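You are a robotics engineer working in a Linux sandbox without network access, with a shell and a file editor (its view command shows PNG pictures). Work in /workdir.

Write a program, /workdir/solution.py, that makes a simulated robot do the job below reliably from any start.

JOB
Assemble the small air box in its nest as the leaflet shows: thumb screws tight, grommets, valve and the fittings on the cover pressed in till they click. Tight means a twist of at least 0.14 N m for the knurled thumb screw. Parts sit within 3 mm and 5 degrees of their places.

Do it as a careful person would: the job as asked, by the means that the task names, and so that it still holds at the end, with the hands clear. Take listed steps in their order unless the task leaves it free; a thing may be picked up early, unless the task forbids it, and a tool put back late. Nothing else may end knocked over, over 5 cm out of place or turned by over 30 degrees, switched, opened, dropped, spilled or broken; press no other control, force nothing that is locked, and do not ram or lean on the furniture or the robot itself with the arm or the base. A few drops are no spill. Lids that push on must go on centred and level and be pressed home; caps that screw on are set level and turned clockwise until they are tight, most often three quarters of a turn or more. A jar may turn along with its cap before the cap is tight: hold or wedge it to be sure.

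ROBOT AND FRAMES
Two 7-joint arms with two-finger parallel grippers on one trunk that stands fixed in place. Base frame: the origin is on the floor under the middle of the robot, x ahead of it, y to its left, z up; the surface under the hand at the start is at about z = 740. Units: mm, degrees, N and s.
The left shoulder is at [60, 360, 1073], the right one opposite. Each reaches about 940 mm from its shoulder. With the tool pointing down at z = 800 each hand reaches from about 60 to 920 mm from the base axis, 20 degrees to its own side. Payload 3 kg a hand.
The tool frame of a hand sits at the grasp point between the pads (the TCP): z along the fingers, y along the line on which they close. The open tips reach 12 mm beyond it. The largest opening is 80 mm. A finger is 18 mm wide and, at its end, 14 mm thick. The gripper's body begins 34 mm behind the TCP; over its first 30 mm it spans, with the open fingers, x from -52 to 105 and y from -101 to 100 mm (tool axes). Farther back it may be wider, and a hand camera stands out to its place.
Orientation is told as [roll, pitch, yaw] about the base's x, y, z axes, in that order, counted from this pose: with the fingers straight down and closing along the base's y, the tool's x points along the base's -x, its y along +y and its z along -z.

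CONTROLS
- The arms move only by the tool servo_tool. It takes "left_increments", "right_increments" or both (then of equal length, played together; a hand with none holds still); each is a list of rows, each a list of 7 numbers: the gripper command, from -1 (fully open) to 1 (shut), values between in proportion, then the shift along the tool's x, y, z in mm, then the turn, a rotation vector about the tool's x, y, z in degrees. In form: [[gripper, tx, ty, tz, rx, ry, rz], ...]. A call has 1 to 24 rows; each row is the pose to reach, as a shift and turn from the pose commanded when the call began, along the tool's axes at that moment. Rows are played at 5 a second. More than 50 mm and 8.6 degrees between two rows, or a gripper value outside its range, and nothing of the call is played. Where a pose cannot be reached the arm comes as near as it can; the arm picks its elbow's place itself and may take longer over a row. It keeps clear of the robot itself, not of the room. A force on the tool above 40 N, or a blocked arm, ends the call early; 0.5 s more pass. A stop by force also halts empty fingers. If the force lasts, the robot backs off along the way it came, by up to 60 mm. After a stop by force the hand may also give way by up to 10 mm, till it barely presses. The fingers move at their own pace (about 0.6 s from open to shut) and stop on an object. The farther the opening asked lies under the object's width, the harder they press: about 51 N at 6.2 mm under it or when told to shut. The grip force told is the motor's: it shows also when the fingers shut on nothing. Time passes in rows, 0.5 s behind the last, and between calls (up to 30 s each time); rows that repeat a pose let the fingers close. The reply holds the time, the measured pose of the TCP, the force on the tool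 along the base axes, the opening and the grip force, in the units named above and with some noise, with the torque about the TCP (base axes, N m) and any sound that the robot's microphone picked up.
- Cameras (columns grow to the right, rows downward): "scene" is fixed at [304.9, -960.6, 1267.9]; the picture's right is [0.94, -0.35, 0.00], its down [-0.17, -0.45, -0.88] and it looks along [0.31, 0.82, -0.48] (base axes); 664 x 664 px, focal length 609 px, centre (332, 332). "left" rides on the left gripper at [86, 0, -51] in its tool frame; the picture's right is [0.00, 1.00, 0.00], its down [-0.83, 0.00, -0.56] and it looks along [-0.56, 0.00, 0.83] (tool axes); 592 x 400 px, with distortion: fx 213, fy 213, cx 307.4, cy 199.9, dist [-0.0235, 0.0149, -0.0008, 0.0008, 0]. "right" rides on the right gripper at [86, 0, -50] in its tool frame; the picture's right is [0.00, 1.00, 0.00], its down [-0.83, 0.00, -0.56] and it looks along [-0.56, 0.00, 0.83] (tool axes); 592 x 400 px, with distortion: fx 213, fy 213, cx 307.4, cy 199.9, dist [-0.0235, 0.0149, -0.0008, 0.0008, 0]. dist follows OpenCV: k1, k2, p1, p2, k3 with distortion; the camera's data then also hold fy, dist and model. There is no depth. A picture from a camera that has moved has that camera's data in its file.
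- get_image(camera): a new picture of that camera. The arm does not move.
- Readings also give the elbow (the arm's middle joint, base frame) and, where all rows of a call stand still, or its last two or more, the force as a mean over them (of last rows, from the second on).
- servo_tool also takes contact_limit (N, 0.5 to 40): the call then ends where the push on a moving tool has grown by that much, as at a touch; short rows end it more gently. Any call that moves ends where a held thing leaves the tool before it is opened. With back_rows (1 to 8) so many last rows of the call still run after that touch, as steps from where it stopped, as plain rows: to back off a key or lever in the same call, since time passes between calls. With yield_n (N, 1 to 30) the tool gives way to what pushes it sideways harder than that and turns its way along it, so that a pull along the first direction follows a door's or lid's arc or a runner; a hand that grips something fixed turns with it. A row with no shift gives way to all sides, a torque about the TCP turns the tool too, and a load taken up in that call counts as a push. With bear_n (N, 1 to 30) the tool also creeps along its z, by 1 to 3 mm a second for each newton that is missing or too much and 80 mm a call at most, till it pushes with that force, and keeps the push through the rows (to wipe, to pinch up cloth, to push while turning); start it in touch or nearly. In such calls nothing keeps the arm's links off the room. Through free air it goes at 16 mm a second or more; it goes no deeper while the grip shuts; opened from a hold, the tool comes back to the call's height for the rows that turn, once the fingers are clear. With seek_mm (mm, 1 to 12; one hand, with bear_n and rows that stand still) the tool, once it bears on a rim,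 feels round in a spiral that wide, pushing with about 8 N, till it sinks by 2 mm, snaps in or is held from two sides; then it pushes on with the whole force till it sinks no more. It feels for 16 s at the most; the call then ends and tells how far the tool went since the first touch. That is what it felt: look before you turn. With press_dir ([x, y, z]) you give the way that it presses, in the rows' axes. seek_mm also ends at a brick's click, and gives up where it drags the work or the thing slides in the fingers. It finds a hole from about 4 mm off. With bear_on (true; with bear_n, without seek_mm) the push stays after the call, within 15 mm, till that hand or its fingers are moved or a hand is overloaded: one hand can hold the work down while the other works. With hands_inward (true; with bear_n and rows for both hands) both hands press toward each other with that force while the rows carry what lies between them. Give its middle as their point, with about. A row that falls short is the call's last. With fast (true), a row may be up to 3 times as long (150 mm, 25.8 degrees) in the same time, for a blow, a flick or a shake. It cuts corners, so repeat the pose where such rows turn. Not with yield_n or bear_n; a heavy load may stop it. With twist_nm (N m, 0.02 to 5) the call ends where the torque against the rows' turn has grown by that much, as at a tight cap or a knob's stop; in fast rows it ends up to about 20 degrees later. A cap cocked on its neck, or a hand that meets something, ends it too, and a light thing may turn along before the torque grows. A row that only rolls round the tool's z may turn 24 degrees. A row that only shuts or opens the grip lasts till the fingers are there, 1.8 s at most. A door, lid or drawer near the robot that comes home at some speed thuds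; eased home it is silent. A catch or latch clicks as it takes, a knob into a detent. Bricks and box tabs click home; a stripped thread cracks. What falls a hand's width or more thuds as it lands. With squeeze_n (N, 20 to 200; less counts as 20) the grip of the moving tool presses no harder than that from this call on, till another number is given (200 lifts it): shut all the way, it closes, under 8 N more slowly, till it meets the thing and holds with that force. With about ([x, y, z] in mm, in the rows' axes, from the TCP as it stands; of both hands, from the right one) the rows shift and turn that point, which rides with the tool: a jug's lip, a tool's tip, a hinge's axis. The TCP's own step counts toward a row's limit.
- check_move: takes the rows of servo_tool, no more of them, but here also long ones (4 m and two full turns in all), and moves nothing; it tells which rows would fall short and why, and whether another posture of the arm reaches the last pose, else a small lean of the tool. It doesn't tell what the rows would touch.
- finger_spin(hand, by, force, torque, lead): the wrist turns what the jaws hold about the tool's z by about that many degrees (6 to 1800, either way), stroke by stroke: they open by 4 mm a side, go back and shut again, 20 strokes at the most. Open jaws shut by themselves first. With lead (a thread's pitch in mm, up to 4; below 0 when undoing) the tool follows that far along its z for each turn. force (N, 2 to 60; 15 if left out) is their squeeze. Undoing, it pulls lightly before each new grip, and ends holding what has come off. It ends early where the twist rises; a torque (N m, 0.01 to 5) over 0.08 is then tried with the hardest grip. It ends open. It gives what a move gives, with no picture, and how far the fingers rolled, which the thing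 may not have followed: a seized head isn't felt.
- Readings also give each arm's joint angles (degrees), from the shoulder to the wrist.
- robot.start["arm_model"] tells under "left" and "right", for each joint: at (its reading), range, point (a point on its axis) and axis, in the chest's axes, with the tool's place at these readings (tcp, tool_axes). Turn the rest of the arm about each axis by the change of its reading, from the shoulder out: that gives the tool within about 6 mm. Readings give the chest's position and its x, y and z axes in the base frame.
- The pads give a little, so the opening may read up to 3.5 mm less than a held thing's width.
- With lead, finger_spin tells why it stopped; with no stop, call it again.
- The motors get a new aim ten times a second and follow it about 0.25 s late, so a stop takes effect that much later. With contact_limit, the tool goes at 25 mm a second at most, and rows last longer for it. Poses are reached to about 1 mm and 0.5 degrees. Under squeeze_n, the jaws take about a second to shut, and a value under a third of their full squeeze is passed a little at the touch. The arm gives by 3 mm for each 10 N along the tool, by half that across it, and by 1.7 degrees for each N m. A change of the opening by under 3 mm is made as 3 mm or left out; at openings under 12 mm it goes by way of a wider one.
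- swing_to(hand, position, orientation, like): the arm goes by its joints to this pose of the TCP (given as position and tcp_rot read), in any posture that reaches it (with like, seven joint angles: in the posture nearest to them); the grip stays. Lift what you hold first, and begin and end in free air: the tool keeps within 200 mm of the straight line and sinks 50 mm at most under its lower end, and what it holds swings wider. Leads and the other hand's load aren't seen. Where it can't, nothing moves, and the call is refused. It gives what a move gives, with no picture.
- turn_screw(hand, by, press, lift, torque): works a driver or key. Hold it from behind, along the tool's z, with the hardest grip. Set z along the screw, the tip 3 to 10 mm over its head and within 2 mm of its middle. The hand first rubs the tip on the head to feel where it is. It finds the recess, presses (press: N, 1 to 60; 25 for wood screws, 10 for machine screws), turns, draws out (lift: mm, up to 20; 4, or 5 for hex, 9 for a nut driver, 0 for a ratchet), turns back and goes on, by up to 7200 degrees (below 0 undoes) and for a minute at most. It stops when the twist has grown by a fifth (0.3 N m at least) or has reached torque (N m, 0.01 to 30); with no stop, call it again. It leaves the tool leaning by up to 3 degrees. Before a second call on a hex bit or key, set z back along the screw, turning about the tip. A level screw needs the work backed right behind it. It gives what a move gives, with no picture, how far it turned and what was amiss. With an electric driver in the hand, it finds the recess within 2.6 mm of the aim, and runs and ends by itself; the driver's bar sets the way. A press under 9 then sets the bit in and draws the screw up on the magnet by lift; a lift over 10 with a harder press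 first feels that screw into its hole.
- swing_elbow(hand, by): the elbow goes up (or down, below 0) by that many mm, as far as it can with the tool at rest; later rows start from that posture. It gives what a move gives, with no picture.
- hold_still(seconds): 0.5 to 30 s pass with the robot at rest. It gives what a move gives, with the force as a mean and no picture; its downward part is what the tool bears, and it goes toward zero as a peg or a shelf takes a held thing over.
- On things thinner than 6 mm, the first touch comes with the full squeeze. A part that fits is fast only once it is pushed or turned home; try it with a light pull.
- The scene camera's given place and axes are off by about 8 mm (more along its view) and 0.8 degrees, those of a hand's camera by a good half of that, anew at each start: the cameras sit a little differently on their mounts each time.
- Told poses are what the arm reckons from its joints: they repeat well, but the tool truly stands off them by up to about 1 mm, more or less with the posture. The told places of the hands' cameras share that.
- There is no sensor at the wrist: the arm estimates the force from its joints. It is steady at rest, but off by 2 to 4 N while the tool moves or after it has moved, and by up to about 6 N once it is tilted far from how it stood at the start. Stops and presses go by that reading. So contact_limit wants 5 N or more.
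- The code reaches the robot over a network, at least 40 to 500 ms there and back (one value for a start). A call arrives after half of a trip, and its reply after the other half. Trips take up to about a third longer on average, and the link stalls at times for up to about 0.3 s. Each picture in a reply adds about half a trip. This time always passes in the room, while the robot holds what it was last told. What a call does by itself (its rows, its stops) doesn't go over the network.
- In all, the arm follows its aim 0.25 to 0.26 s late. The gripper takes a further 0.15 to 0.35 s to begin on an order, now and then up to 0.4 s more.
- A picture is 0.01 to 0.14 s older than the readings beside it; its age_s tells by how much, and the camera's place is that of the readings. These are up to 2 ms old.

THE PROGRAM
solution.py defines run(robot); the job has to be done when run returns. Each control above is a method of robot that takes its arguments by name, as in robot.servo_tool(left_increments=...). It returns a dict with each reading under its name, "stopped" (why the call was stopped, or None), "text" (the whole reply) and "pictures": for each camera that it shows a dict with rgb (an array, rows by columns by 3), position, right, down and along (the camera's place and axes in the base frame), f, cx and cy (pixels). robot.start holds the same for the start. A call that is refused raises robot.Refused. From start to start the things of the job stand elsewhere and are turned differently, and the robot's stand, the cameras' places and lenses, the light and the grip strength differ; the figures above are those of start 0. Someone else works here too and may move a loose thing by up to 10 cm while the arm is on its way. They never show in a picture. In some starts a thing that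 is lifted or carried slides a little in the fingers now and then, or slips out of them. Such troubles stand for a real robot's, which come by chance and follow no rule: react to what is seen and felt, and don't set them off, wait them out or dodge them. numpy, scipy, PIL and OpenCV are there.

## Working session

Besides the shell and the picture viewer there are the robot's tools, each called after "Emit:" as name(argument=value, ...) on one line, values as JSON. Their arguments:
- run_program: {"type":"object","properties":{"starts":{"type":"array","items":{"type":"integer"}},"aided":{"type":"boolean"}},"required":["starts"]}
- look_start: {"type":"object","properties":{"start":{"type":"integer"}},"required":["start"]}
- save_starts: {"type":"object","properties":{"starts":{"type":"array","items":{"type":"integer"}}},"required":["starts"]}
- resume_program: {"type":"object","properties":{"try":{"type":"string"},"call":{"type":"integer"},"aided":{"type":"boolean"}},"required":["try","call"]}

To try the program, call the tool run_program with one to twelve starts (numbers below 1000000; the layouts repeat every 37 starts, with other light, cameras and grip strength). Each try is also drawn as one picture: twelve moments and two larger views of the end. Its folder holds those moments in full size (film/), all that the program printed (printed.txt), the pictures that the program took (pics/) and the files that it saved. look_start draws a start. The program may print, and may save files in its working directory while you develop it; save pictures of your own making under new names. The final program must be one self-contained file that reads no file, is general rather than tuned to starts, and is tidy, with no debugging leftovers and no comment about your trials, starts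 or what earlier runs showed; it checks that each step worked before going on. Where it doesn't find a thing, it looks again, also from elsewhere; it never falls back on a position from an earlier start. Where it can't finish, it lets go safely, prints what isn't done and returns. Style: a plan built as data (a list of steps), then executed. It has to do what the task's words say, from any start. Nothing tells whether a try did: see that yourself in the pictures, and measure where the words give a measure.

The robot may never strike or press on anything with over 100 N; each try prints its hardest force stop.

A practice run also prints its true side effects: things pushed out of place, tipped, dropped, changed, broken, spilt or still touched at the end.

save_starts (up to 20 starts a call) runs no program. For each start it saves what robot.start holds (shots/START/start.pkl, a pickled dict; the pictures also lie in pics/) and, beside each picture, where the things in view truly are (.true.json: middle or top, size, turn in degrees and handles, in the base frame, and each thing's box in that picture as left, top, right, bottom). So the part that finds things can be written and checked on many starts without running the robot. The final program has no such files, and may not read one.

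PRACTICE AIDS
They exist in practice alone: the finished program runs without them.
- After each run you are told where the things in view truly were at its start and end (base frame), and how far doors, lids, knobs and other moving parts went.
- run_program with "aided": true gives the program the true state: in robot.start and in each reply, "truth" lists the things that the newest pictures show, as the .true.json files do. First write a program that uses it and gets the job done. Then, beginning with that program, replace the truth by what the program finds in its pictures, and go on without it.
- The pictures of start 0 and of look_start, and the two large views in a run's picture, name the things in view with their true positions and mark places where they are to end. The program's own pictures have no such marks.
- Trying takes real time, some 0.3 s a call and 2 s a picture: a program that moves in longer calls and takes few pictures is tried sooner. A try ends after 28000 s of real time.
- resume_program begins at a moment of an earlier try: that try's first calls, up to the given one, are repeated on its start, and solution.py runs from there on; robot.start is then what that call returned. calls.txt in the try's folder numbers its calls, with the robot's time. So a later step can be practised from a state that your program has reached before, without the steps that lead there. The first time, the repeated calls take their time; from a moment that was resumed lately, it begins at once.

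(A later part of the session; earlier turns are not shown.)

```bash
cd /workdir && cat src/60_plan.py; cat exp/head.py; cat exp/debug.py; cat mk.sh
```

```text
# ------------------------------------------------------------ planning grasps

@dataclass(frozen=True)
class Grip:
    """Two faces of a part: their middle, the part's axis that joins them, their distance and half their length."""
    middle: tuple
    axis: str
    width: float
    half: float
    price: float = 0.0


@dataclass(frozen=True)
class Handling:
    """How a kind of part is gripped and set down."""
    grips: tuple
    symmetry: int = 24      # how many turns about its axis look alike
    rests: tuple = (0, 90)  # the tilts at which it may be set down on the table
    rights: float = 8       # how far off such a tilt it may be let go
    squeeze: float = 30
    squash: float = 0       # for soft parts: the share of their width to which the jaws close
    large: bool = False
    holes: tuple = ()       # where its underside comes to lie when it is stood in a hole of the trays


def waist(z0, z1, width, price=0.0):
    return Grip((0, 0, (z0 + z1) / 2), "y", width, (z1 - z0) / 2, price)


def ends(height, half):
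    return Grip((0, 0, height / 2), "z", height, half, 0.8)


HANDLING = {
    "grommet": Handling((waist(10.1, 18, 21.6), waist(0, 10, 13, 0.8), ends(18, 6)), rests=(0, 90, 180), rights=16, squash=0.7),
    "bush": Handling((waist(17.1, 25, 13.4), waist(2, 14, 7.2, 0.8), ends(25, 3.5)), rests=(80,), rights=16),
    "valve": Handling((waist(8, 18, 15.5), waist(0, 8, 9.2, 0.8), ends(18, 4.5)), rests=(0, 90, 180), squash=0.76),
    "baffle": Handling((Grip((0, 0, 17.8), "x", 11.5, 4.2), *(Grip((0, s * 32, 16), "x", 2.5, 5, 1.5) for s in SIGNS)), 2, (0,), 0),
    "grid": Handling((waist(1, 9, 10.7), *(Grip((s * 42, 0, 5), "y", 10.7, 4, 1.5) for s in SIGNS),
                      *(Grip((0, s * 53.8, 4.6), "y", 3.5, 4, 4) for s in SIGNS),
                      *(Grip((s * 27.9, t * 18, 4.5), "x", 2.5, 3.5, 4) for s in SIGNS for t in SIGNS)),
                     2, (0,), 0, 40, large=True),
    "filter": Handling((waist(23.5, 36, 10.5),), 2, (0,), 0, 40, large=True),
    "cover": Handling((Grip((*TUBE, 48), "x", 44, 9),), 1, (0,), 0, 50, large=True),
    "screw": Handling((waist(32.6, 43, 21.3), waist(16.5, 27, 11, 0.8), ends(43, 2.4)), rests=(75,), rights=16, squeeze=40),
    "bung": Handling((waist(11, 21, 15.7), waist(0, 7, 10.5, 0.8), ends(21, 5)), rests=(0, 98, 180)),
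    "elbow": Handling((waist(13, 27, 15.7), Grip((9, 0, 21.9), "x", 33.7, 5), ends(30.5, 5)), 1, (90,), squeeze=40,
                      holes=((254, 185, 4.3), (-24, 142.3, 11.3), (-120, 142.3, 11.3))),
    "sensor": Handling((waist(11.1, 24.1, 18.1), Grip((7, 0, 18.8), "x", 40, 4.3), ends(24.1, 4.3)), 1, (0, 90), squeeze=40),
    "straightener": Handling((waist(14, 26, 11.9), waist(0, 13.5, 39.2, 0.8)), rests=(0,)),
    "cap": Handling((waist(12.8, 26.2, 41.3), waist(2, 12, 55.1, 1.5)), rests=(0,)),
}
OPENINGS = ((14, 0), (8, 0.4), (4.5, 1.5))      # how much wider than the part the jaws may open, and at what price

@functools.cache
def grasps_of(kind):
    """The ways to grip a part: tool poses in its frame, widths, and prices for how poorly the pads lie on it."""
    handling, found = HANDLING[kind], []
    for grip in handling.grips:
        closing, boxes = {"x": turn(Z, 90), "y": np.eye(3), "z": turn(X, 90)}[grip.axis], finger_boxes(grip.width + 1)
        skin = SHAPES[kind].skin - grip.middle
        skin = skin[(abs(skin @ closing[:, 1]) > grip.width / 2) & (np.linalg.norm(skin, axis=1) < 65)]
        leans = np.arange(-180, 180, 15 if grip.price else 7.5)
        leans = leans[abs(leans) < (5 if grip.axis == "z" and handling.symmetry > 2 else 50 if handling.large else 181)]
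        flips = (0, 180) if handling.symmetry == 1 or grip.axis == "z" else (0,)
        for flip, lean, x, z in itertools.product(flips, leans, (0, -2.5, 2.5, -5, 5), (5.5, 7.5, 9.5, 11.5)):
            R = closing @ turn(Z, flip) @ turn(Y, lean) @ DOWN
            line = np.linspace(-grip.half, grip.half, 21)[:, None] * (closing[:, 2] @ R) + (x, 0, z)
            on_pad = np.mean((abs(line[:, 0]) < 9) & (line[:, 2] < TIP))
            points = (skin @ R + (x, 0, z))[:, None]
            if on_pad * grip.half > 1.6 and not np.all((points > boxes[:, 0] - 0.3) & (points < boxes[:, 1] + 0.3), -1).any():
                found.append((frame(grip.middle - R @ (x, 0, z), R), grip.width,
                              grip.price + 3 * (1 - on_pad) ** 2 + 0.2 * (x / 5) ** 2 + 0.02 * z))
    return tuple(map(np.array, zip(*found)))


@dataclass(eq=False)
class Site:
    """Where a part is, or is to go, and for each arm and grasp the price, pose and opening with which it is held there."""
    thing: Thing
    grasps: tuple
    prices: np.ndarray
    tools: np.ndarray
    openings: np.ndarray
    pinched: bool = False   # the hold is not on two faces, so the part may turn in it
    seat: object = None     # the seat that it is in, if it is in one


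def stance_prices(tools, room, sore):
    """For each arm, the price of tool poses: for leaning, for being near its limits, and for having failed before."""
    lean, roll = angle(tools[:, :3, 2], -Z), angle(tools[:, :3, 1], Z) - 90
    failed = sum(np.all(abs(tools - tool)[:, :3] < (0.3, 0.3, 0.3, 20), (1, 2)) for tool in sore)
    return np.where(room > 0, 0.6 * (lean / 45) ** 2 + (roll / 22) ** 2 + 3 * failed + 1.5 * (1 - room / 15).clip(0) ** 2, np.inf)


def site(thing, arms, relief, sore=(), choice=None, slack=0, price=0.0, shy=False):
    """Works out a site for a choice of grasps, or for all. The hand may lean off a grasp by up to the slack.
    A shy hand leaves room on the other one's side."""
    choice = choice or grasps_of(thing.kind)
    (grasps, widths, _), symmetry, pose = choice, HANDLING[thing.kind].symmetry, thing.pose
    if symmetry > 2:
        level = (Y if abs(tilt(pose) - 90) > 82 else np.cross(Z, pose[:3, 2])) @ pose[:3, :3]
        pose = pose @ flat(0, 0, 0, np.degrees(np.arctan2(-level[0], level[1])))
    held = (pose @ frame(R=turn(Z, np.arange(symmetry) * 360 / symmetry)))[:, None] @ grasps
    k, held, relief = np.nonzero(held[..., 2, 2] < 0)[1], held[held[..., 2, 2] < 0], relief.near(thing.middle, [thing])
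    found = Site(thing, choice, np.full((len(arms), len(grasps)), np.inf), np.zeros((len(arms), len(grasps), 4, 4)),
                 np.zeros((len(arms), len(grasps))))
    for off in range(-slack, slack + 1, 8):
        tools = held @ twisted(np.eye(4), turn(Y, off), 8 * Z)
        i = np.flatnonzero((angle(tools[:, :3, 2], -Z) < 84) & (abs(angle(tools[:, :3, 1], Z) - 90) < 40))
        i = i[relief.spare(tools[i], BODY[::11], 0) > 0]
        room = np.array([arm.chain.solve(tools[i])[1] for arm in arms])
        i, room = i[room.max(0) > 0], room[:, room.max(0) > 0]
        tools, fingers, openings = tools[i], np.full(len(i), np.inf), np.zeros(len(i))
        body = price + abs(off) / 11 + relief.crowding(tools, BODY, BODY_GRADES)
        for width, (wider, extra) in itertools.product(set(widths), OPENINGS):
            j, opening = np.flatnonzero((widths[k[i]] == width) & (body < np.inf) & (fingers > extra)), max(width + wider, 12)
            tried = extra + relief.crowding(tools[j], finger_points(opening), FINGER_GRADES)
            j, tried = j[tried < fingers[j]], tried[tried < fingers[j]]
            fingers[j], openings[j] = tried, opening
        for a, prices in enumerate(body + fingers + stance_prices(tools, room, sore)):
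            prices += shy * (np.max(-arms[a].chain.side * tools[:, 1, :3] @ BODY.T, 1) - 55).clip(0) / 18
            j = np.argsort(prices)
            j = j[np.unique(k[i][j], return_index=True)[1]]
            j = j[prices[j] < found.prices[a, k[i][j]]]
            found.prices[a, k[i][j]], found.tools[a, k[i][j]], found.openings[a, k[i][j]] = prices[j], tools[j], openings[j]
    return found


def pad_contacts(points):
    """For sets of points in the tool frame: their least and greatest y between the pads, and a price for a poor hold."""
    x, y, z = np.moveaxis(points, -1, 0)
    inside, ends, centres, price = np.minimum(9 - abs(x), np.minimum(TIP - z, z + 6)), [], [], 0
    for sign in (-1, 1):
        outer, pad, core = (np.where(inside > margin, sign * y, -99) for margin in (-1.2, 0, 1.8))
        weights = np.exp((pad - pad.max(1, keepdims=True)) / 0.6)
        ends.append(sign * pad.max(1))
        centres.append(np.c_[np.sum(weights * x, 1), np.sum(weights * z, 1)] / weights.sum(1, keepdims=True))
        slope, depth = (outer.max(1) - core.max(1)) / 3, np.max(inside * (weights > 0.25), 1)
        price += 4 * slope ** 2 + 0.1 * (6.5 - depth).clip(0) ** 2
    width = ends[1] - ends[0]
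    askew = np.linalg.norm(centres[1] - centres[0], axis=1) / np.maximum(width, 1)
    return *ends, np.minimum(price + 5 * askew ** 2, 60) + 3 * (6.5 - width).clip(0, 9)


def pinch(thing, arms, bare, sore, random):
    """A site for a part in a tight spot, with one hold: the best that a random search over the hand's poses finds."""
    def crowding(relief, poses, points, grades):
        prices = relief.crowding(poses, points, grades)
        prices[prices == np.inf] = 14 - relief.spare(poses[prices == np.inf], points[::3], grades[-1][0]).clip(-30, 0) / 2
        return prices

    def jaws(relief, tools, openings, grades):
        return np.max([crowding(relief, shifted(T, openings[:, None] / 2 * T[:, :3, 1]), finger, grades)
                       for T in (tools, tools @ flat(0, 0, 0, 180))], 0)

    def rate(genes):
        """A gene: yaw, lean and roll, a point near the fingertips, how far off centre the part is, and the play."""
        R = turn(Z, genes[:, 0]) @ turn(Y, genes[:, 1]) @ turn(X, genes[:, 2]) @ DOWN
        tcp = genes[:, 3:6] - 8 * R[:, :, 2]
        low, high, hold = pad_contacts((skin - tcp[:, None].astype("f4")) @ R.astype("f4"))
        tools = frame(tcp + ((low + high) / 2 + genes[:, 6])[:, None] * R[:, :, 1], R)
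        widths, play = (high - low).clip(0), genes[:, 7].clip(3, 14)
        openings = (widths + play + 2 * abs(genes[:, 6])).clip(12, 80)
        prices = hold + 0.3 * abs(genes[:, 6]) + 1.5 * ((14 - play) / 9.5) ** 3 + crowding(relief, tools, BODY, BODY_GRADES) \
            + jaws(relief, tools, openings, FINGER_GRADES) + 0.5 * jaws(bare, tools, widths, FINGER_GRADES[2:])
        room = np.array([arm.chain.solve(tools)[1] for arm in arms])
        return prices + stance_prices(tools, room.clip(0.01), sore) + (room <= 0) * (14 - room / 5), tools, widths, openings

    skin, finger = thing.skin.astype("f4"), finger_points(0)[finger_points(0)[:, 1] >= 0]
    bare, relief = bare.near(thing.middle), bare.near(thing.middle, [thing])
    genes = np.c_[random.uniform((0, -45, -35), (360, 70, 35), (3000, 3)), random.choice(skin, 3000), np.tile((0, 6), (3000, 1))]
    prices = np.concatenate([rate(batch)[0].min(0) for batch in np.split(genes, 6)])
    for count in np.geomspace(250, 8, 24).astype(int):      # each of the best goes on to the best of its offspring
        genes, prices = genes[np.argsort(prices)[:count]], np.sort(prices)[:count]
        scales = random.choice((0.25, 0.6, 1.5), (500 // count, count, 1)) * (8, 6, 5, 1.8, 1.8, 1.8, 0.5, 2)
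        brood = genes + scales * random.normal(size=scales.shape)
        tried = np.vstack([prices, rate(brood.reshape(-1, 8))[0].min(0).reshape(-1, count)])
        genes, prices = np.vstack([genes[None], brood])[tried.argmin(0), np.arange(count)], tried.min(0)
    best = genes[[np.argmin(prices)]]
    prices, tools, widths, openings = rate(best)
    grasps = inverse(thing.pose) @ tools @ frame(-best[0, 6] * Y)
    return Site(thing, (grasps, widths, np.zeros(1)), np.where(prices < 14, prices, np.inf),
                np.array([tools] * len(arms)), np.array([openings] * len(arms)), True)


@dataclass(eq=False)
class Move:
    """A part carried from one site to another with one grasp."""
    start: Site
    end: Site

    def __post_init__(self):
        prices = self.start.prices + self.end.prices + self.start.grasps[2]
        self.arm, k = np.unravel_index(np.argmin(prices), prices.shape)
        self.price, self.grasp, self.width = prices[self.arm, k], self.start.grasps[0][k], self.start.grasps[1][k]
        self.effort = self.start.prices[self.arm, k] + self.start.grasps[2][k]
        self.take, self.opening, self.give = self.start.tools[self.arm, k], self.start.openings[self.arm, k], self.end.tools[self.arm, k]


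def free_spots(kind, arms, relief, box, count=3):
    """Places on the table with much room around them, in easy reach of both arms if there are such."""
    points = lattice(box, [TABLE], 20).reshape(-1, 3).astype(float)
    room = np.sum([relief.at(points, within) == TABLE for within in range(20, 141, 20)], 0) * 20.0
    reach = np.array([arm.chain.solve(frame(points + 20 * Z, DOWN))[1] for arm in arms]).clip(-20, 20)
    worth = np.where(room > SHAPES[kind].radius + 10, room + 2 * reach.sum(0), -np.inf)
    for _ in range(count):
        if worth.max() > -np.inf:
            yield points[np.argmax(worth)]
            worth[np.linalg.norm(points - points[np.argmax(worth)], axis=1) < 110] = -np.inf


def resting(kind, spot, as_it_is=None):
    """The poses in which a part may be set down on a spot, with prices. It may also be let go as it is turned, a little above."""
    shape, handling = SHAPES[kind], HANDLING[kind]
    ways = [(turn(X, side * lean), 0) for lean in handling.rests for side in SIGNS[:1 + (handling.symmetry == 1 and lean > 0)]]
    for lying, drop in ways + [(as_it_is, drop) for drop in (1, 6, 12) if as_it_is is not None]:
        for yaw in [0] if handling.symmetry > 2 and abs(lying[2, 2]) > 0.9999 else range(0, 360, 30):
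            R = turn(Z, yaw) @ lying
            pose = frame(spot - R @ shape.middle * (1, 1, 0) + Z * (drop - np.min(shape.skin @ R[2])), R)
            yield Thing(kind, shape, pose), 2 * bool(drop) + drop / 3


def cheapest_way(starts, ends, stops=(), toll=2.0):
    """The cheapest chain of moves from one of the starts to one of the ends, by way of stops at a toll each.
    A stop is a pair of sites: for setting the part down, and for taking it up again."""
    def price(way):
        return sum(move.price + toll for move in way)

    ways, found = {start: [] for start in starts}, []
    for _ in range(3):
        found += [way + [Move(here, end)] for here, way in ways.items() for end in ends]
        ways = {up: min((way + [Move(here, down)] for here, way in ways.items()), key=price) for down, up in stops}
    return min((way for way in found if price(way) < np.inf), key=price, default=None)

import pickle,sys
np.set_printoptions(precision=1,suppress=True,linewidth=200)
def begin(robot,run):
    import glob
    d=pickle.load(open(sorted(glob.glob(f'/workdir/runs/{run}/state*.pkl'))[0],'rb')); robot.start={**d['start'],**robot.start}
    arms=[Arm(robot,s,set()) for s in ('left','right')]
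    for a,m in zip(arms,d['mounts']): a.rig.mount,a.rig.offset=m
    return arms
OUT=open('out.txt','w')
def out(*a): print(*a,file=OUT,flush=True)
def show(arm,tag):
    r=arm.reply; s=arm.side; out(tag,'t%.1f'%r['t'],r[s+'_position'],'F',r[s+'_force'],'w',r[s+'_gripper_width'],r[s+'_finger_force'],r.get('heard') or '',(r.get('stopped') or '')[:60])
def truth(robot,names=('grommet','housing','cover','filter','bush','sleeve'),cam='scene'):
    p=robot.get_image(camera=cam); t=p.get('truth') or []; t=t['things'] if isinstance(t,dict) else t
    out('   ',p.get('heard') or '',*[f"{x['name'].split()[-1][:4]}{[round(v) for v in x['centre']]}t{x.get('tilt')}".replace(' ','') for x in t if any(n in x['name'] for n in names)])
    return t
def seis(robot,tag='',cam='scene',names=('grommet','housing','cover','bush','screw')):
    p=robot.get_image(camera=cam); t=p.get('truth') or []; t=t['things'] if isinstance(t,dict) else t
    h=[w for w in ('pop','snap','thud','click') if w in str(p.get('heard'))+p.get('text','')[:0]]
    out('   ',tag,*h,*[f"{x['name'].split()[-1][:2]}{x['centre'][0]:.0f},{x['centre'][1]:.0f},{x['centre'][2]:.0f}t{x.get('tilt')}y{x['yaw']:.0f}" for x in t if any(n in x['name'] for n in names) and ('screw' not in x['name'] or x['centre'][2]>790)])
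    return p
def things(p,name): 
    t=p['truth']; t=t['things'] if isinstance(t,dict) else t
    return [x for x in t if name in x['name']]
class Seis:
    def __init__(s,robot): s.r=robot; s.b=None; s()
    def __call__(s):
        p=s.r.get_image(camera='scene'); b=[(np.array(x['centre']),x['yaw']) for x in things(p,'bush')]; old,s.b=s.b,b; s.p=p
        d=[] if old is None else [abs((y-min(old,key=lambda o:np.linalg.norm(o[0]-c))[1]+180)%360-180) if abs(c[2]-771)<2 else -1 for c,y in b]
        f=lambda n:' '.join(f"{x['centre'][0]:.0f},{x['centre'][1]:.0f},{x['centre'][2]:.0f}t{x.get('tilt')}" for x in things(p,n) if x['centre'][2]>770)
        return f"[{' '.join('%.0f'%v for v in d)}] sc {f('screw')} co {f('cover')} ho {f('housing')}"
def where(S,*names): return ' '.join(n[:2]+' '+' '.join("%.0f,%.0f,%.0ft%s"%(*x['centre'],x.get('tilt')) for x in things(S.p,n)) for n in names)
def go(A,T,**k): return A.play(between(A.pose,T,12)+[T],**k)

# ======================= development only =======================
import pickle,time,os,resource,sys
np.set_printoptions(precision=1,suppress=True,linewidth=200)
LOG=open('log.txt','w'); ST=dict(call=0,job=None,views=[],step=-1)
def log(*a):
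    j=ST['job']; t=max(x.reply['t'] for x in j.arms) if j else 0
    print(f'[{ST["call"]} {t:.0f}s]',*a,file=LOG,flush=True)
class Counting:
    def __init__(s,r): s.r=r; s.start=r.start; s.Refused=r.Refused
    def __getattr__(s,n):
        def f(**k):
            ST['call']+=1; r=getattr(s.r,n)(**k)
            if n.startswith('swing'): log('     ',n)
            if r.get('heard'): log('     heard',r['heard'])
            if r.get('stopped') and 'changed by as much' not in r['stopped']: log('     stopped:',r['stopped'][:200])
            for key in r:
                if 'out of reach' in key and n!='swing_elbow': log('     ',key,r[key],r.get(key.split()[0]+'_joint angles'))
            for side in ('left','right'):
                q=r.get(side+'_joint angles')
                if q is not None and (abs(q[2])>90)!=ST.get(side,False): ST[side]=abs(q[2])>90; log('      posture',side,q)
            return r
        return f
def loc(p): return place(inverse(ST['job'].the('housing').pose),p)
def dT(T):
    R=T[:3,:3]; l=angle(R[:,2],-Z); return f"{'u' if R[2,0]>0 else 'd'}{l:.0f}"+(f"r{abs(angle(R[:,1],Z)-90):.0f}" if abs(R[2,1])>.1 else '')+f"y{heading(T@frame(R=DOWN)):.0f}"
def dt(t): return f'{t.kind}{t.middle} t{tilt(t.pose):.0f} s{t.score:.2f}'
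def wrap(cls,name,before=None,after=None):
    f=getattr(cls,name)
    @functools.wraps(f)
    def g(*a,**k):
        c=before(*a,**k) if before else None
        r=f(*a,**k)
        if after: after(c,r,*a,**k)
        return r
    setattr(cls,name,g)
def _look(c,v,arm):
    j=ST['job']; v.call=ST['call']
    ST['views'].append(dict(call=ST['call'],side=arm.side,tool=arm.told,opening=arm.opening,mount=(arm.rig.mount,arm.rig.offset),who=sys._getframe(2).f_code.co_name,
        things=[(t.kind,t.pose.astype('f4')) for t in j.things],held=arm.held and (arm.held.kind,arm.held.pose)))
    with open('looks.pkl','ab') as f: pickle.dump(ST['views'].pop(),f)
wrap(Arm,'look',after=_look)
wrap(Arm,'feel',after=lambda c,r,arm,T,*a:log(f'    feel {r:.1f} z{arm.pose[2,3]:.1f} xy{(arm.pose-T)[:2,3]}','touch' if arm.trouble else ''))
wrap(Arm,'bear',lambda arm,*a,**k:arm.pose,lambda c,r,arm,*a,**k:log(f'    bear{a}{k or ""} d{(arm.pose-c)[:3,3]} z{arm.pose[2,3]:.1f} F{arm.force}'))
wrap(Arm,'read',after=lambda c,r,arm,rep:(setattr(arm,'force',np.array(rep[arm.side+'_force'])),'fingers rolled' in rep and log('    spin',rep['fingers rolled'],f'z{arm.pose[2,3]:.1f}','other',rep[('left' if arm.side=='right' else 'right')+'_force'])))
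wrap(Bench,'take_stock',lambda j,*a:list(j.things),lambda c,r,j,v,*a:log(f'  stock({len(v)} views):',*[dt(t) for t in j.things if t not in c],'| missing',[k for k in j.wanted if j.missing(k)]))
wrap(Bench,'look_over',lambda j,box,*a:log('  look over',np.round(box)))
wrap(Bench,'measured',after=lambda c,r,j,t,v:log('  measured',dt(r),'local',loc(r.middle),'moved %.1f %.0f'%(np.linalg.norm(r.middle-t.middle),angle(r.pose[:3,2],t.pose[:3,2])),f'(was s{t.score:.2f})'))
wrap(Bench,'examine',after=lambda c,r,j,arm,t:r or log('  REFUTED',dt(t)))
wrap(Bench,'sighted',after=lambda c,r,j,t,v:(t.kind in('housing','cover','trays') or len(v)==1) and log(f'    sighted {t.kind} {(r.pose-t.pose)[:3,3]} {heading(r.pose)-heading(t.pose):.1f} s{r.score:.2f} n{len(v)}' if r is not t else f'    sighted {t.kind} FAILED'))
wrap(Job,'way',after=lambda c,r,j,*a:log('  way',r and ' > '.join(f'{"LR"[m.arm]}{"*"*m.start.pinched} w{m.width:.0f}/{m.opening:.0f} {dT(m.take)}-{dT(m.give)} t{tilt(m.end.thing.pose):.0f}{"H"*bool(m.end.seat)} ({m.effort:.1f}/{m.price:.1f})' for m in r)))
wrap(Job,'check_load',lambda j,arm,v:arm.held,lambda c,r,j,arm,v:log(f'    load {arm.held.middle-c.middle} {rotvec(arm.held.pose[:3,:3]@c.pose[:3,:3].T)}',f's{arm.held.score:.2f}' if arm.held is not c else 'NOFIT',f'w{arm.opening} gf{arm.grip_force}'))
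wrap(Job,'grip',after=lambda c,r,j,arm,k,w:log(f'    grip {bool(r)} w{arm.opening}/{w:.1f} gf{arm.grip_force}'))
wrap(Job,'insert',lambda j,arm,s,b=None:log('  insert'))
wrap(Job,'set_down',lambda j,*a:log('  set_down'))
wrap(Job,'release',after=lambda c,r,j,*a:log('  released at',loc(r.pose[:3,3]),'tilt %.1f'%tilt(r.pose)))
wrap(Job,'lies_in',after=lambda c,r,j,t,s:sys._getframe(2).f_code.co_name=='locate' and log('  seat',t.kind,(inverse(j.seated(s).pose)@t.pose)[:3,3],'tilt %.1f yaw %.2f'%(tilt(t.pose),(heading(inverse(j.seated(s).pose)@t.pose)+90)%180-90)))
wrap(Job,'has_slid',after=lambda c,r,j,a:r and log('  SLID'))
wrap(Job,'steady',lambda j,*a:log('  steady'),lambda c,r,j,*a:log('  steadied',j.helper and (j.helper[0].side,dT(j.helper[0].pose),loc(j.helper[0].pose[:3,3]))))
wrap(Job,'uncage',lambda j,t:j.caged(t) and log('  CAGED'))
wrap(Job,'stance',after=lambda c,r,j,*a:log('  stance',r[0].side,r[1] is not None and dT(r[1])))
def _play(c,r,arm,poses,*a,**k):
    if sys._getframe(2).f_code.co_name=='tighten': log(f'    turn {heading(c)-heading(arm.pose):.0f} tz{-arm.torque[2]:.2f} gf{arm.grip_force}')
wrap(Arm,'play',lambda arm,*a,**k:arm.pose,_play)
wrap(Arm,'jaws',after=lambda c,r,arm,o,**k:sys._getframe(2).f_code.co_name=='tighten' and log(f'    jaws {o} tz{-arm.torque[2]:.2f}'))
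_print=print
def print(*a,**k):
    if 'file' not in k: log('!!',*a)
    _print(*a,**k)
SEATS=list(dict.fromkeys(s.seat for s in PLAN if s.seat))
_judged=judged
def judged(*a):
    r=_judged(*a)
    if sys._getframe(1).f_code.co_name=='inspect': log('  inspected',dt(r),loc(r.pose[:3,3]))
    return r
def state(j):
    ix=j.things.index
    return dict(things=[(t.kind,t.pose,t.score) for t in j.things],seats=[(SEATS.index(s),ix(t),0) for s,t in j.fitted.items()],mounts=[(a.rig.mount,a.rig.offset) for a in j.arms],sore=j.sore,last=j.last_seen,call=ST['call'],start=ST['start'],done=[PLAN.index(s) for s in j.done],heard=[j.heard])
def restore(j,d):
    j.things=[Thing(k,SHAPES[k],T,s) for k,T,s in d['things']]; j.fitted={SEATS[s]:j.things[t] for s,t,a in d['seats']}; j.last_seen=d['last']; j.done={PLAN[n] for n in d['done']}
    j.heard.update(*d['heard']); j.pressed={s.seat for s in j.done if s.action is Job.press}
    for a,m in zip(j.arms,d['mounts']): a.rig.mount,a.rig.offset=m
def run(robot):
    d=RESUME and pickle.load(open(f'/workdir/runs/{RESUME[0]}/state{RESUME[1]}.pkl','rb'))
    if d: robot.start={**d['start'],**robot.start}; ST['call']=d['call']
    ST['start']={k:v for k,v in robot.start.items() if k not in('pictures','truth')}
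    job=Job(Counting(robot),Counter(s.seat.kind for s in PLAN if s.action is Job.fit_part)); ST['job']=job; tries=job.tries
    if d: restore(job,d)
    while (to_do:=[s for s in PLAN if s not in job.done]) and tries[to_do[0]]<ATTEMPTS:
        step=to_do[0]; n=PLAN.index(step)
        if n>=STOP or os.path.exists('stop') or os.path.exists('../stop'): break
        if n and not os.path.exists(f'state{n}.pkl'): job.arms[0].play([job.arms[0].pose]); pickle.dump(state(job),open(f'state{n}.pkl','wb'))
        log(f'STEP {n} {step.action.__name__} {step.seat.kind if step.seat else ""} try {tries[step]+1} cpu {time.process_time():.0f}'); attempt(job,step)
        if n==0: log('leaflet',[(loc(t.pose[:3,3]),round(t.score,2)) for t in job.things if t.kind=='leaflet'],'mounts',*[(a.rig.mount[:3,3],rotvec(a.rig.mount[:3,:3]),a.rig.offset) for a in job.arms])
    if to_do: attempt(job,PLAN[-1])
    print(f'FAILED at {n}' if to_do else 'DONE',f't={job.arms[1].reply["t"]:.0f} cpu={time.process_time():.0f} mem={resource.getrusage(0).ru_maxrss/1e3:.0f}')
#!/bin/bash
# mk.sh [STOP [RUN STEP]] builds a logging solution.py; mk.sh final builds the plain one
cd /workdir
if [ "$1" = final ]; then cat src/[1-8]*.py > solution.py; else
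cat src/[1-8]*.py exp/debug.py > solution.py; echo "STOP=${1:-99}" >> solution.py
if [ -n "$2" ]; then r=$2; echo "RESUME=('$r',$3)" >> solution.py; python3 -c "import pickle;print('$r call',pickle.load(open('runs/$r/state$3.pkl','rb'))['call'])"; else echo "RESUME=None" >> solution.py; fi; fi
python3 -c "import solution" && python3 -m pyflakes solution.py 2>/dev/null | head
```

```bash
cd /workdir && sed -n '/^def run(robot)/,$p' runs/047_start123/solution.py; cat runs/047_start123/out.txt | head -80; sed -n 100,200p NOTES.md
```

```text
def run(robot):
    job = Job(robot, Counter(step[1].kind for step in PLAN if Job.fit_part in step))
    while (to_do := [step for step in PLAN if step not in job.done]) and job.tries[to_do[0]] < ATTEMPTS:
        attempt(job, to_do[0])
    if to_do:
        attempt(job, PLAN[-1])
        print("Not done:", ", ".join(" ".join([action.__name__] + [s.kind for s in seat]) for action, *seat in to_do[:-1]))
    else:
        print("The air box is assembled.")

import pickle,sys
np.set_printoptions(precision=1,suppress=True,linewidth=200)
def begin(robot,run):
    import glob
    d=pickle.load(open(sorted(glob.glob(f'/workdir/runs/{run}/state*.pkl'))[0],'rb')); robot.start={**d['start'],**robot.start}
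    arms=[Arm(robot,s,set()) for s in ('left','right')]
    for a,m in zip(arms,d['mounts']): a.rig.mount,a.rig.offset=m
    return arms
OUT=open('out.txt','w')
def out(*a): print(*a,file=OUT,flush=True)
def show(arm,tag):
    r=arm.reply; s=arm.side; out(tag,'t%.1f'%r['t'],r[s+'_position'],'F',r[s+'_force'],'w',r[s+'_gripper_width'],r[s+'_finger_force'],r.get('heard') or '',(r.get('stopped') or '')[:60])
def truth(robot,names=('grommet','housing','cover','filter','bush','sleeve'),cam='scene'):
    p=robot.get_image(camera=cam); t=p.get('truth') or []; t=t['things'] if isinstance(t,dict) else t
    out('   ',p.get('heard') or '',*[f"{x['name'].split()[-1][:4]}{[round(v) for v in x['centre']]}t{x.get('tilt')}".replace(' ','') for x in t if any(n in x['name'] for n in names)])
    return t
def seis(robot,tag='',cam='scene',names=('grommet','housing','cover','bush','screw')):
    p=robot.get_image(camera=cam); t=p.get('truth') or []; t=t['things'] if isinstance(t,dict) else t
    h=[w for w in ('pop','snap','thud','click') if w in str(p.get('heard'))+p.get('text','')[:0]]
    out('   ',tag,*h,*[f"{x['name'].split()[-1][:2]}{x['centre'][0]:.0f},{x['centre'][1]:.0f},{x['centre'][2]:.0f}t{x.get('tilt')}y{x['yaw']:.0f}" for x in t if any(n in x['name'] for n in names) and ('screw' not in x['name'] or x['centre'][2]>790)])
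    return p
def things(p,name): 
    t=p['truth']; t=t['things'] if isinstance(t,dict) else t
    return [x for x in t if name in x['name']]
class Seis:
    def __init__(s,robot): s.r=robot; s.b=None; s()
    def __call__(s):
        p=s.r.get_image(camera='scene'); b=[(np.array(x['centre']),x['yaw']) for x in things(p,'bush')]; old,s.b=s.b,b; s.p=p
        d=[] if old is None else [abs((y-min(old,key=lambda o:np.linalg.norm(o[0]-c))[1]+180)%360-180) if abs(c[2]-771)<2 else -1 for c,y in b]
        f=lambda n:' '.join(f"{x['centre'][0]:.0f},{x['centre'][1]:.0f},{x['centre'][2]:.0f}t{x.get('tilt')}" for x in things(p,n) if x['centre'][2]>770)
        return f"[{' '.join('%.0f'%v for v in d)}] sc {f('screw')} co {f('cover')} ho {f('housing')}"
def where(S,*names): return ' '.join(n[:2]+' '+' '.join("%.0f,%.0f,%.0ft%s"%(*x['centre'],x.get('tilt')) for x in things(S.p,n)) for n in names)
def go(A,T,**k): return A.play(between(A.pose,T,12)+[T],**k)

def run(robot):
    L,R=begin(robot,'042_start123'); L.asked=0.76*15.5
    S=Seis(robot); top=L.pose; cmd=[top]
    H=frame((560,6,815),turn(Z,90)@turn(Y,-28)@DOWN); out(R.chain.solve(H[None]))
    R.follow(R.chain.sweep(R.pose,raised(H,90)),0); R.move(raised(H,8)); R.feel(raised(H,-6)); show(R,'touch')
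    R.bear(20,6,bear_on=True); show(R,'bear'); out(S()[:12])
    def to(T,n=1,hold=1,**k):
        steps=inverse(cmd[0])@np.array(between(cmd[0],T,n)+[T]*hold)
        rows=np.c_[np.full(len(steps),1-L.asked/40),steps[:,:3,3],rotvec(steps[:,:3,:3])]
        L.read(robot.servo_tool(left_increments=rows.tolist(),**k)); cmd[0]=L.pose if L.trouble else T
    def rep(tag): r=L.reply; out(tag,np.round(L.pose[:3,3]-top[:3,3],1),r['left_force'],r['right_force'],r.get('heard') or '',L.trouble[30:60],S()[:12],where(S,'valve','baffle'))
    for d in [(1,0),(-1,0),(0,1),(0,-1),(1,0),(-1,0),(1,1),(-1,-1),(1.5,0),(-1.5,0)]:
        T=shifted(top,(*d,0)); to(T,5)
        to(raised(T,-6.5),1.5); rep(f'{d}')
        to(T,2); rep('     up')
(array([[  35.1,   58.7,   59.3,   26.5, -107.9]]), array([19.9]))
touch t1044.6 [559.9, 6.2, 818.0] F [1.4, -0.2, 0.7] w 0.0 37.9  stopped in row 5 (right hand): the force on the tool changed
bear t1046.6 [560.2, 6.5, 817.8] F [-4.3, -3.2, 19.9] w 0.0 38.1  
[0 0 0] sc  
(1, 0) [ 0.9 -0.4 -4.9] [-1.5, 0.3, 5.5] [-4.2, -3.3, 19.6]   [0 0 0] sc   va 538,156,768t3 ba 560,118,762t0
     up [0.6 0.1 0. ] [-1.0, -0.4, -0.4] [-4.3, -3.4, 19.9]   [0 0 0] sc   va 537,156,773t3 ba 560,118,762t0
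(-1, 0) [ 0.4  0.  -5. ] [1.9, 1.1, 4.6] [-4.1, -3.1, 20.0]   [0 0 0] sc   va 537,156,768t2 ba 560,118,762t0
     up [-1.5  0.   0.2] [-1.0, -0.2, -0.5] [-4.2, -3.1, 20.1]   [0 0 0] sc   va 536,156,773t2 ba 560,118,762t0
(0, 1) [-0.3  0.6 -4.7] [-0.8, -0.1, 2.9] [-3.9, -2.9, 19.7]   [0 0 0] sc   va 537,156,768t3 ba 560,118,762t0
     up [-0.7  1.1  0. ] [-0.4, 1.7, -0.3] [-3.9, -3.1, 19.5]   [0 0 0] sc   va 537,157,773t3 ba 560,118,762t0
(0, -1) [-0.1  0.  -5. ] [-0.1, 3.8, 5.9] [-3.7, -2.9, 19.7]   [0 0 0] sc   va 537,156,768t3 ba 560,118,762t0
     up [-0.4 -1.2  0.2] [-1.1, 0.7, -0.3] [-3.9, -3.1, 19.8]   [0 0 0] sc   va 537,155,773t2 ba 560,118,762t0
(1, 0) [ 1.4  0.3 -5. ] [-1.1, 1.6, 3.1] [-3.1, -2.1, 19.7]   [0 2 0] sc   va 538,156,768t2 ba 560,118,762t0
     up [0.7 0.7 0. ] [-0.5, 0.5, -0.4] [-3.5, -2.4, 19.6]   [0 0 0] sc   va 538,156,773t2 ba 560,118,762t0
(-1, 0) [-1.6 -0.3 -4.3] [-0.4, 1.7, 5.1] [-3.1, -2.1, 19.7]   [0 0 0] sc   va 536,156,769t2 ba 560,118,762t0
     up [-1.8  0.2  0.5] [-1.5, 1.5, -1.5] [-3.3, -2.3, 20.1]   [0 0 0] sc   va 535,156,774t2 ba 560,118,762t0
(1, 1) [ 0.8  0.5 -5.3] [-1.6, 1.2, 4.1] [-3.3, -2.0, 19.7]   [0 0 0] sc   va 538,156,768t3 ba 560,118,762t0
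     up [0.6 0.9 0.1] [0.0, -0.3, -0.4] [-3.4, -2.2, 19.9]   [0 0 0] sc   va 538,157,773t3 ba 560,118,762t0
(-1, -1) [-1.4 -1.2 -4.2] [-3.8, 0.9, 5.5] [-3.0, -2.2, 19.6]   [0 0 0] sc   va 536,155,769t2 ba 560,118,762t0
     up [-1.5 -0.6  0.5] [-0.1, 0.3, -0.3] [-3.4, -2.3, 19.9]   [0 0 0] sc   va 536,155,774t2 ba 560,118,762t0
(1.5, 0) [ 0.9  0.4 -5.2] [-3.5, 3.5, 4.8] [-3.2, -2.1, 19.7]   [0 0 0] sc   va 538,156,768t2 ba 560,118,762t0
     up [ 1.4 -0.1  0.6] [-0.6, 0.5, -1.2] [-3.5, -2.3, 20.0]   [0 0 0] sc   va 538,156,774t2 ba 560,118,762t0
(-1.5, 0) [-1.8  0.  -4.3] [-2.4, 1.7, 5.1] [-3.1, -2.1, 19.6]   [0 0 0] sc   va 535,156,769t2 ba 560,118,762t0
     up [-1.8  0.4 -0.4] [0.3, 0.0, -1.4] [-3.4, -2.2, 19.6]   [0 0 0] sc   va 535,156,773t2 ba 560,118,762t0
```

```bash
cd /workdir && grep -n "STEP\|steady\|steadied" runs/049*/log.txt | head -40; echo; sed -n '/  steady/,+60p' runs/049*/log.txt | cut -c1-230 | head -90; ls runs | tail -30
```

```text
1:[609 1039s] STEP 14 inspect bush try 1 cpu 1
3:[615 1048s] STEP 15 inspect bush try 1 cpu 1
7:[623 1067s] STEP 16 inspect bush try 1 cpu 2
10:[629 1076s] STEP 17 fit_part valve try 1 cpu 2
33:[683 1176s]   steady
36:[687 1187s]   steadied ('right', 'd28y135', array([90. , 52.3, 79.2]))
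67:[740 1283s] STEP 17 fit_part valve try 2 cpu 15
78:[764 1326s]   steady
81:[768 1337s]   steadied ('right', 'd28y120', array([90.3, 53.5, 79.5]))
95:[789 1368s] STEP 2 press grommet try 1 cpu 23
97:[790 1369s] STEP 4 press grommet try 1 cpu 23
99:[791 1370s] STEP 6 press grommet try 1 cpu 23
101:[792 1371s] STEP 8 press bush try 1 cpu 23
109:[810 1410s] STEP 2 press grommet try 1 cpu 24
122:[824 1440s] STEP 7 fit_part bush try 1 cpu 24
151:[904 1589s] STEP 8 press bush try 2 cpu 36
155:[910 1602s] STEP 10 press bush try 1 cpu 36
165:[927 1638s] STEP 4 press grommet try 1 cpu 37
180:[943 1671s] STEP 9 fit_part bush try 1 cpu 37
218:[1039 1860s] STEP 10 press bush try 2 cpu 78
222:[1045 1872s] STEP 12 press bush try 1 cpu 78
228:[1058 1899s] STEP 6 press grommet try 1 cpu 79
235:[1065 1914s] STEP 11 fit_part bush try 1 cpu 79
270:[1157 2073s] STEP 12 press bush try 2 cpu 91
274:[1162 2085s] STEP 14 inspect bush try 1 cpu 92
279:[1171 2103s] STEP 15 inspect bush try 1 cpu 92
282:[1177 2119s] STEP 16 inspect bush try 1 cpu 92
285:[1183 2129s] STEP 18 press valve try 1 cpu 93

[683 1176s]   steady
[686 1185s]     feel 7.5 z819.4 xy[-0.5  0. ] touch
[687 1187s]     bear(20,){'bear_on': True} d[ 0.4  0.3 -0.2] z819.2 F[-3.5 -2.5 19.2]
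[687 1187s]   steadied ('right', 'd28y135', array([90. , 52.3, 79.2]))
[688 1187s]     load [0.  0.1 1.5] [0.2 1.3 0. ] s0.52 w14.7 gf21.3
[688 1187s]     sighted housing FAILED
[692 1191s]     load [-0.3 -0.   0.2] [-0.   0.5 -0. ] s0.50 w14.7 gf20.3
[692 1191s]     sighted housing FAILED
[696 1197s]     feel 4.5 z791.8 xy[-0.4 -0.1] touch
[698 1200s]     feel 14.9 z791.4 xy[ 0.1 -0.2] touch
[699 1200s]      stopped: stopped in row 3 (left hand): it sank and bears again, or is held from two sides; the commanded pose is now the measured one
[699 1210s]     bear(20, 3){'seek_mm': 3} d[-0.3 -2.8 -3.4] z788.0 F[-2.5 -0.3  0.1]
[702 1212s]     load [-0.   0.   0.2] [0.2 0.5 0. ] s0.33 w14.4 gf20.1
[702 1212s]     sighted housing FAILED
[706 1216s]     load [-0.  -0.1 -0. ] [ 0.  -0.2  0. ] s0.47 w14.7 gf20.5
[706 1216s]     sighted housing FAILED
[710 1222s]     feel 8.1 z795.6 xy[ 0.6 -0.6] touch
[714 1227s]     feel 19.1 z795.8 xy[-0.  0.] touch
[715 1227s]      stopped: stopped in row 3 (left hand): it sank and bears again, or is held from two sides; the commanded pose is now the measured one
[715 1237s]     bear(20, 3){'seek_mm': 3} d[-0.2 -2.2 -7.6] z788.2 F[-1.8 -0.7  2.1]
[718 1239s]     load [-0.1  0.  -0.3] [ 0.  -1.6  0. ] s0.53 w14.4 gf19.9
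[718 1239s]     sighted housing FAILED
[721 1242s]     load [0.  0.  0.1] [-0.2  0.3 -0. ] s0.50 w14.4 gf20.2
[721 1242s]     sighted housing FAILED
[722 1244s]     feel 8.3 z795.6 xy[-0.1 -0.7] touch
[726 1249s]     feel 19.1 z795.6 xy[ 0.1 -0.3] touch
[727 1249s]      stopped: stopped in row 3 (left hand): it sank and bears again, or is held from two sides; the commanded pose is now the measured one
[727 1256s]     bear(20, 3){'seek_mm': 3} d[-0.4 -2.  -8.2] z787.4 F[-1.2 -1.9  0. ]
[729 1259s] !! fit part (valve): the valve does not go in
[731 1260s]     load [-0.2 -0.1  0.3] [0.1 0.8 0. ] s0.43 w14.4 gf20.3
[731 1260s]   set_down
[737 1276s]      stopped: stopped in row 9 (left hand): the force on the tool passed its limit at 40 N (the readings are from after the stop); the commanded pose is now the measured one
[737 1278s]     feel 0.3 z763.7 xy[-1.1  0.2] touch
[739 1281s]   released at [ 109.9 -181.1   -1.6] tilt 0.2
[740 1283s] STEP 17 fit_part valve try 2 cpu 15
[747 1293s]       swing_elbow
[748 1295s]       swing_elbow
[750 1300s]   measured valve[377.4 -12.1 749. ] t0 s0.61 local [ 111.6 -182.6    9. ] moved 2.8 0 (was s0.43)
[750 1300s]   way L w16/30 d7y165-d7y135 t0H (0.6/5.1)
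[751 1300s]       swing_elbow
[752 1307s]       swing_elbow
[758 1317s]     feel -0.4 z761.4 xy[ 0.3 -0.6] 
[760 1320s]     grip True w14.4/15.5 gf17.9
[762 1321s]     load [-0.   0.2  0.6] [-0.3  3.7  0.1] s0.31 w14.4 gf17.7
[762 1321s]   insert
[764 1326s]   steady
[767 1335s]     feel 7.8 z819.7 xy[ 0.4 -0.5] touch
[768 1337s]     bear(20,){'bear_on': True} d[ 0.2  0.2 -0.2] z819.5 F[-3.9 -1.5 18.7]
[768 1337s]   steadied ('right', 'd28y120', array([90.3, 53.5, 79.5]))
[769 1337s]     load [-1.5 -0.6  0.3] [  0.5 -11.1  -0.1] s0.43 w14.7 gf19.5
[769 1337s]     sighted housing FAILED
[773 1341s]     load [-0.3 -0.1  0.4] [ 0.6  1.9 -0. ] s0.46 w14.7 gf20.6
[773 1341s]     sighted housing FAILED
[777 1345s]     load [-0.2  0.2  0.1] [-0.   0.1 -0. ] s0.50 w14.7 gf20.3
[777 1345s]     sighted housing FAILED
[781 1351s]     feel 4.3 z789.9 xy[-0.3 -0.4] touch
[785 1356s]     feel 14.9 z789.7 xy[0.2 0. ] touch
[786 1356s]      stopped: stopped in row 3 (left hand): it sank and bears again, or is held from two sides; the commanded pose is now the measured one
[786 1364s]     bear(20, 3){'seek_mm': 3} d[-2.5  0.9 -7.4] z782.3 F[-2.8  0.  -0.3]
[787 1364s]      stopped: stopped in row 1 (right hand): the force on the tool passed its limit at 89 N (the readings are from after the stop); the commanded pose is now the measured one
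[788 1365s]      heard pop
032_start74
032_start77
032_start79
032_start81
032_start83
032_start90
033_start77
034_start77
035_start77
036_start77
037_start105
038_start105
039_start105
040_start105
041_start0
042_start113
042_start115
042_start117
042_start119
042_start121
042_start122
042_start123
042_start124
043_start123
044_start123
045_start123
046_start123
047_start123
048_start123
049_start123
```

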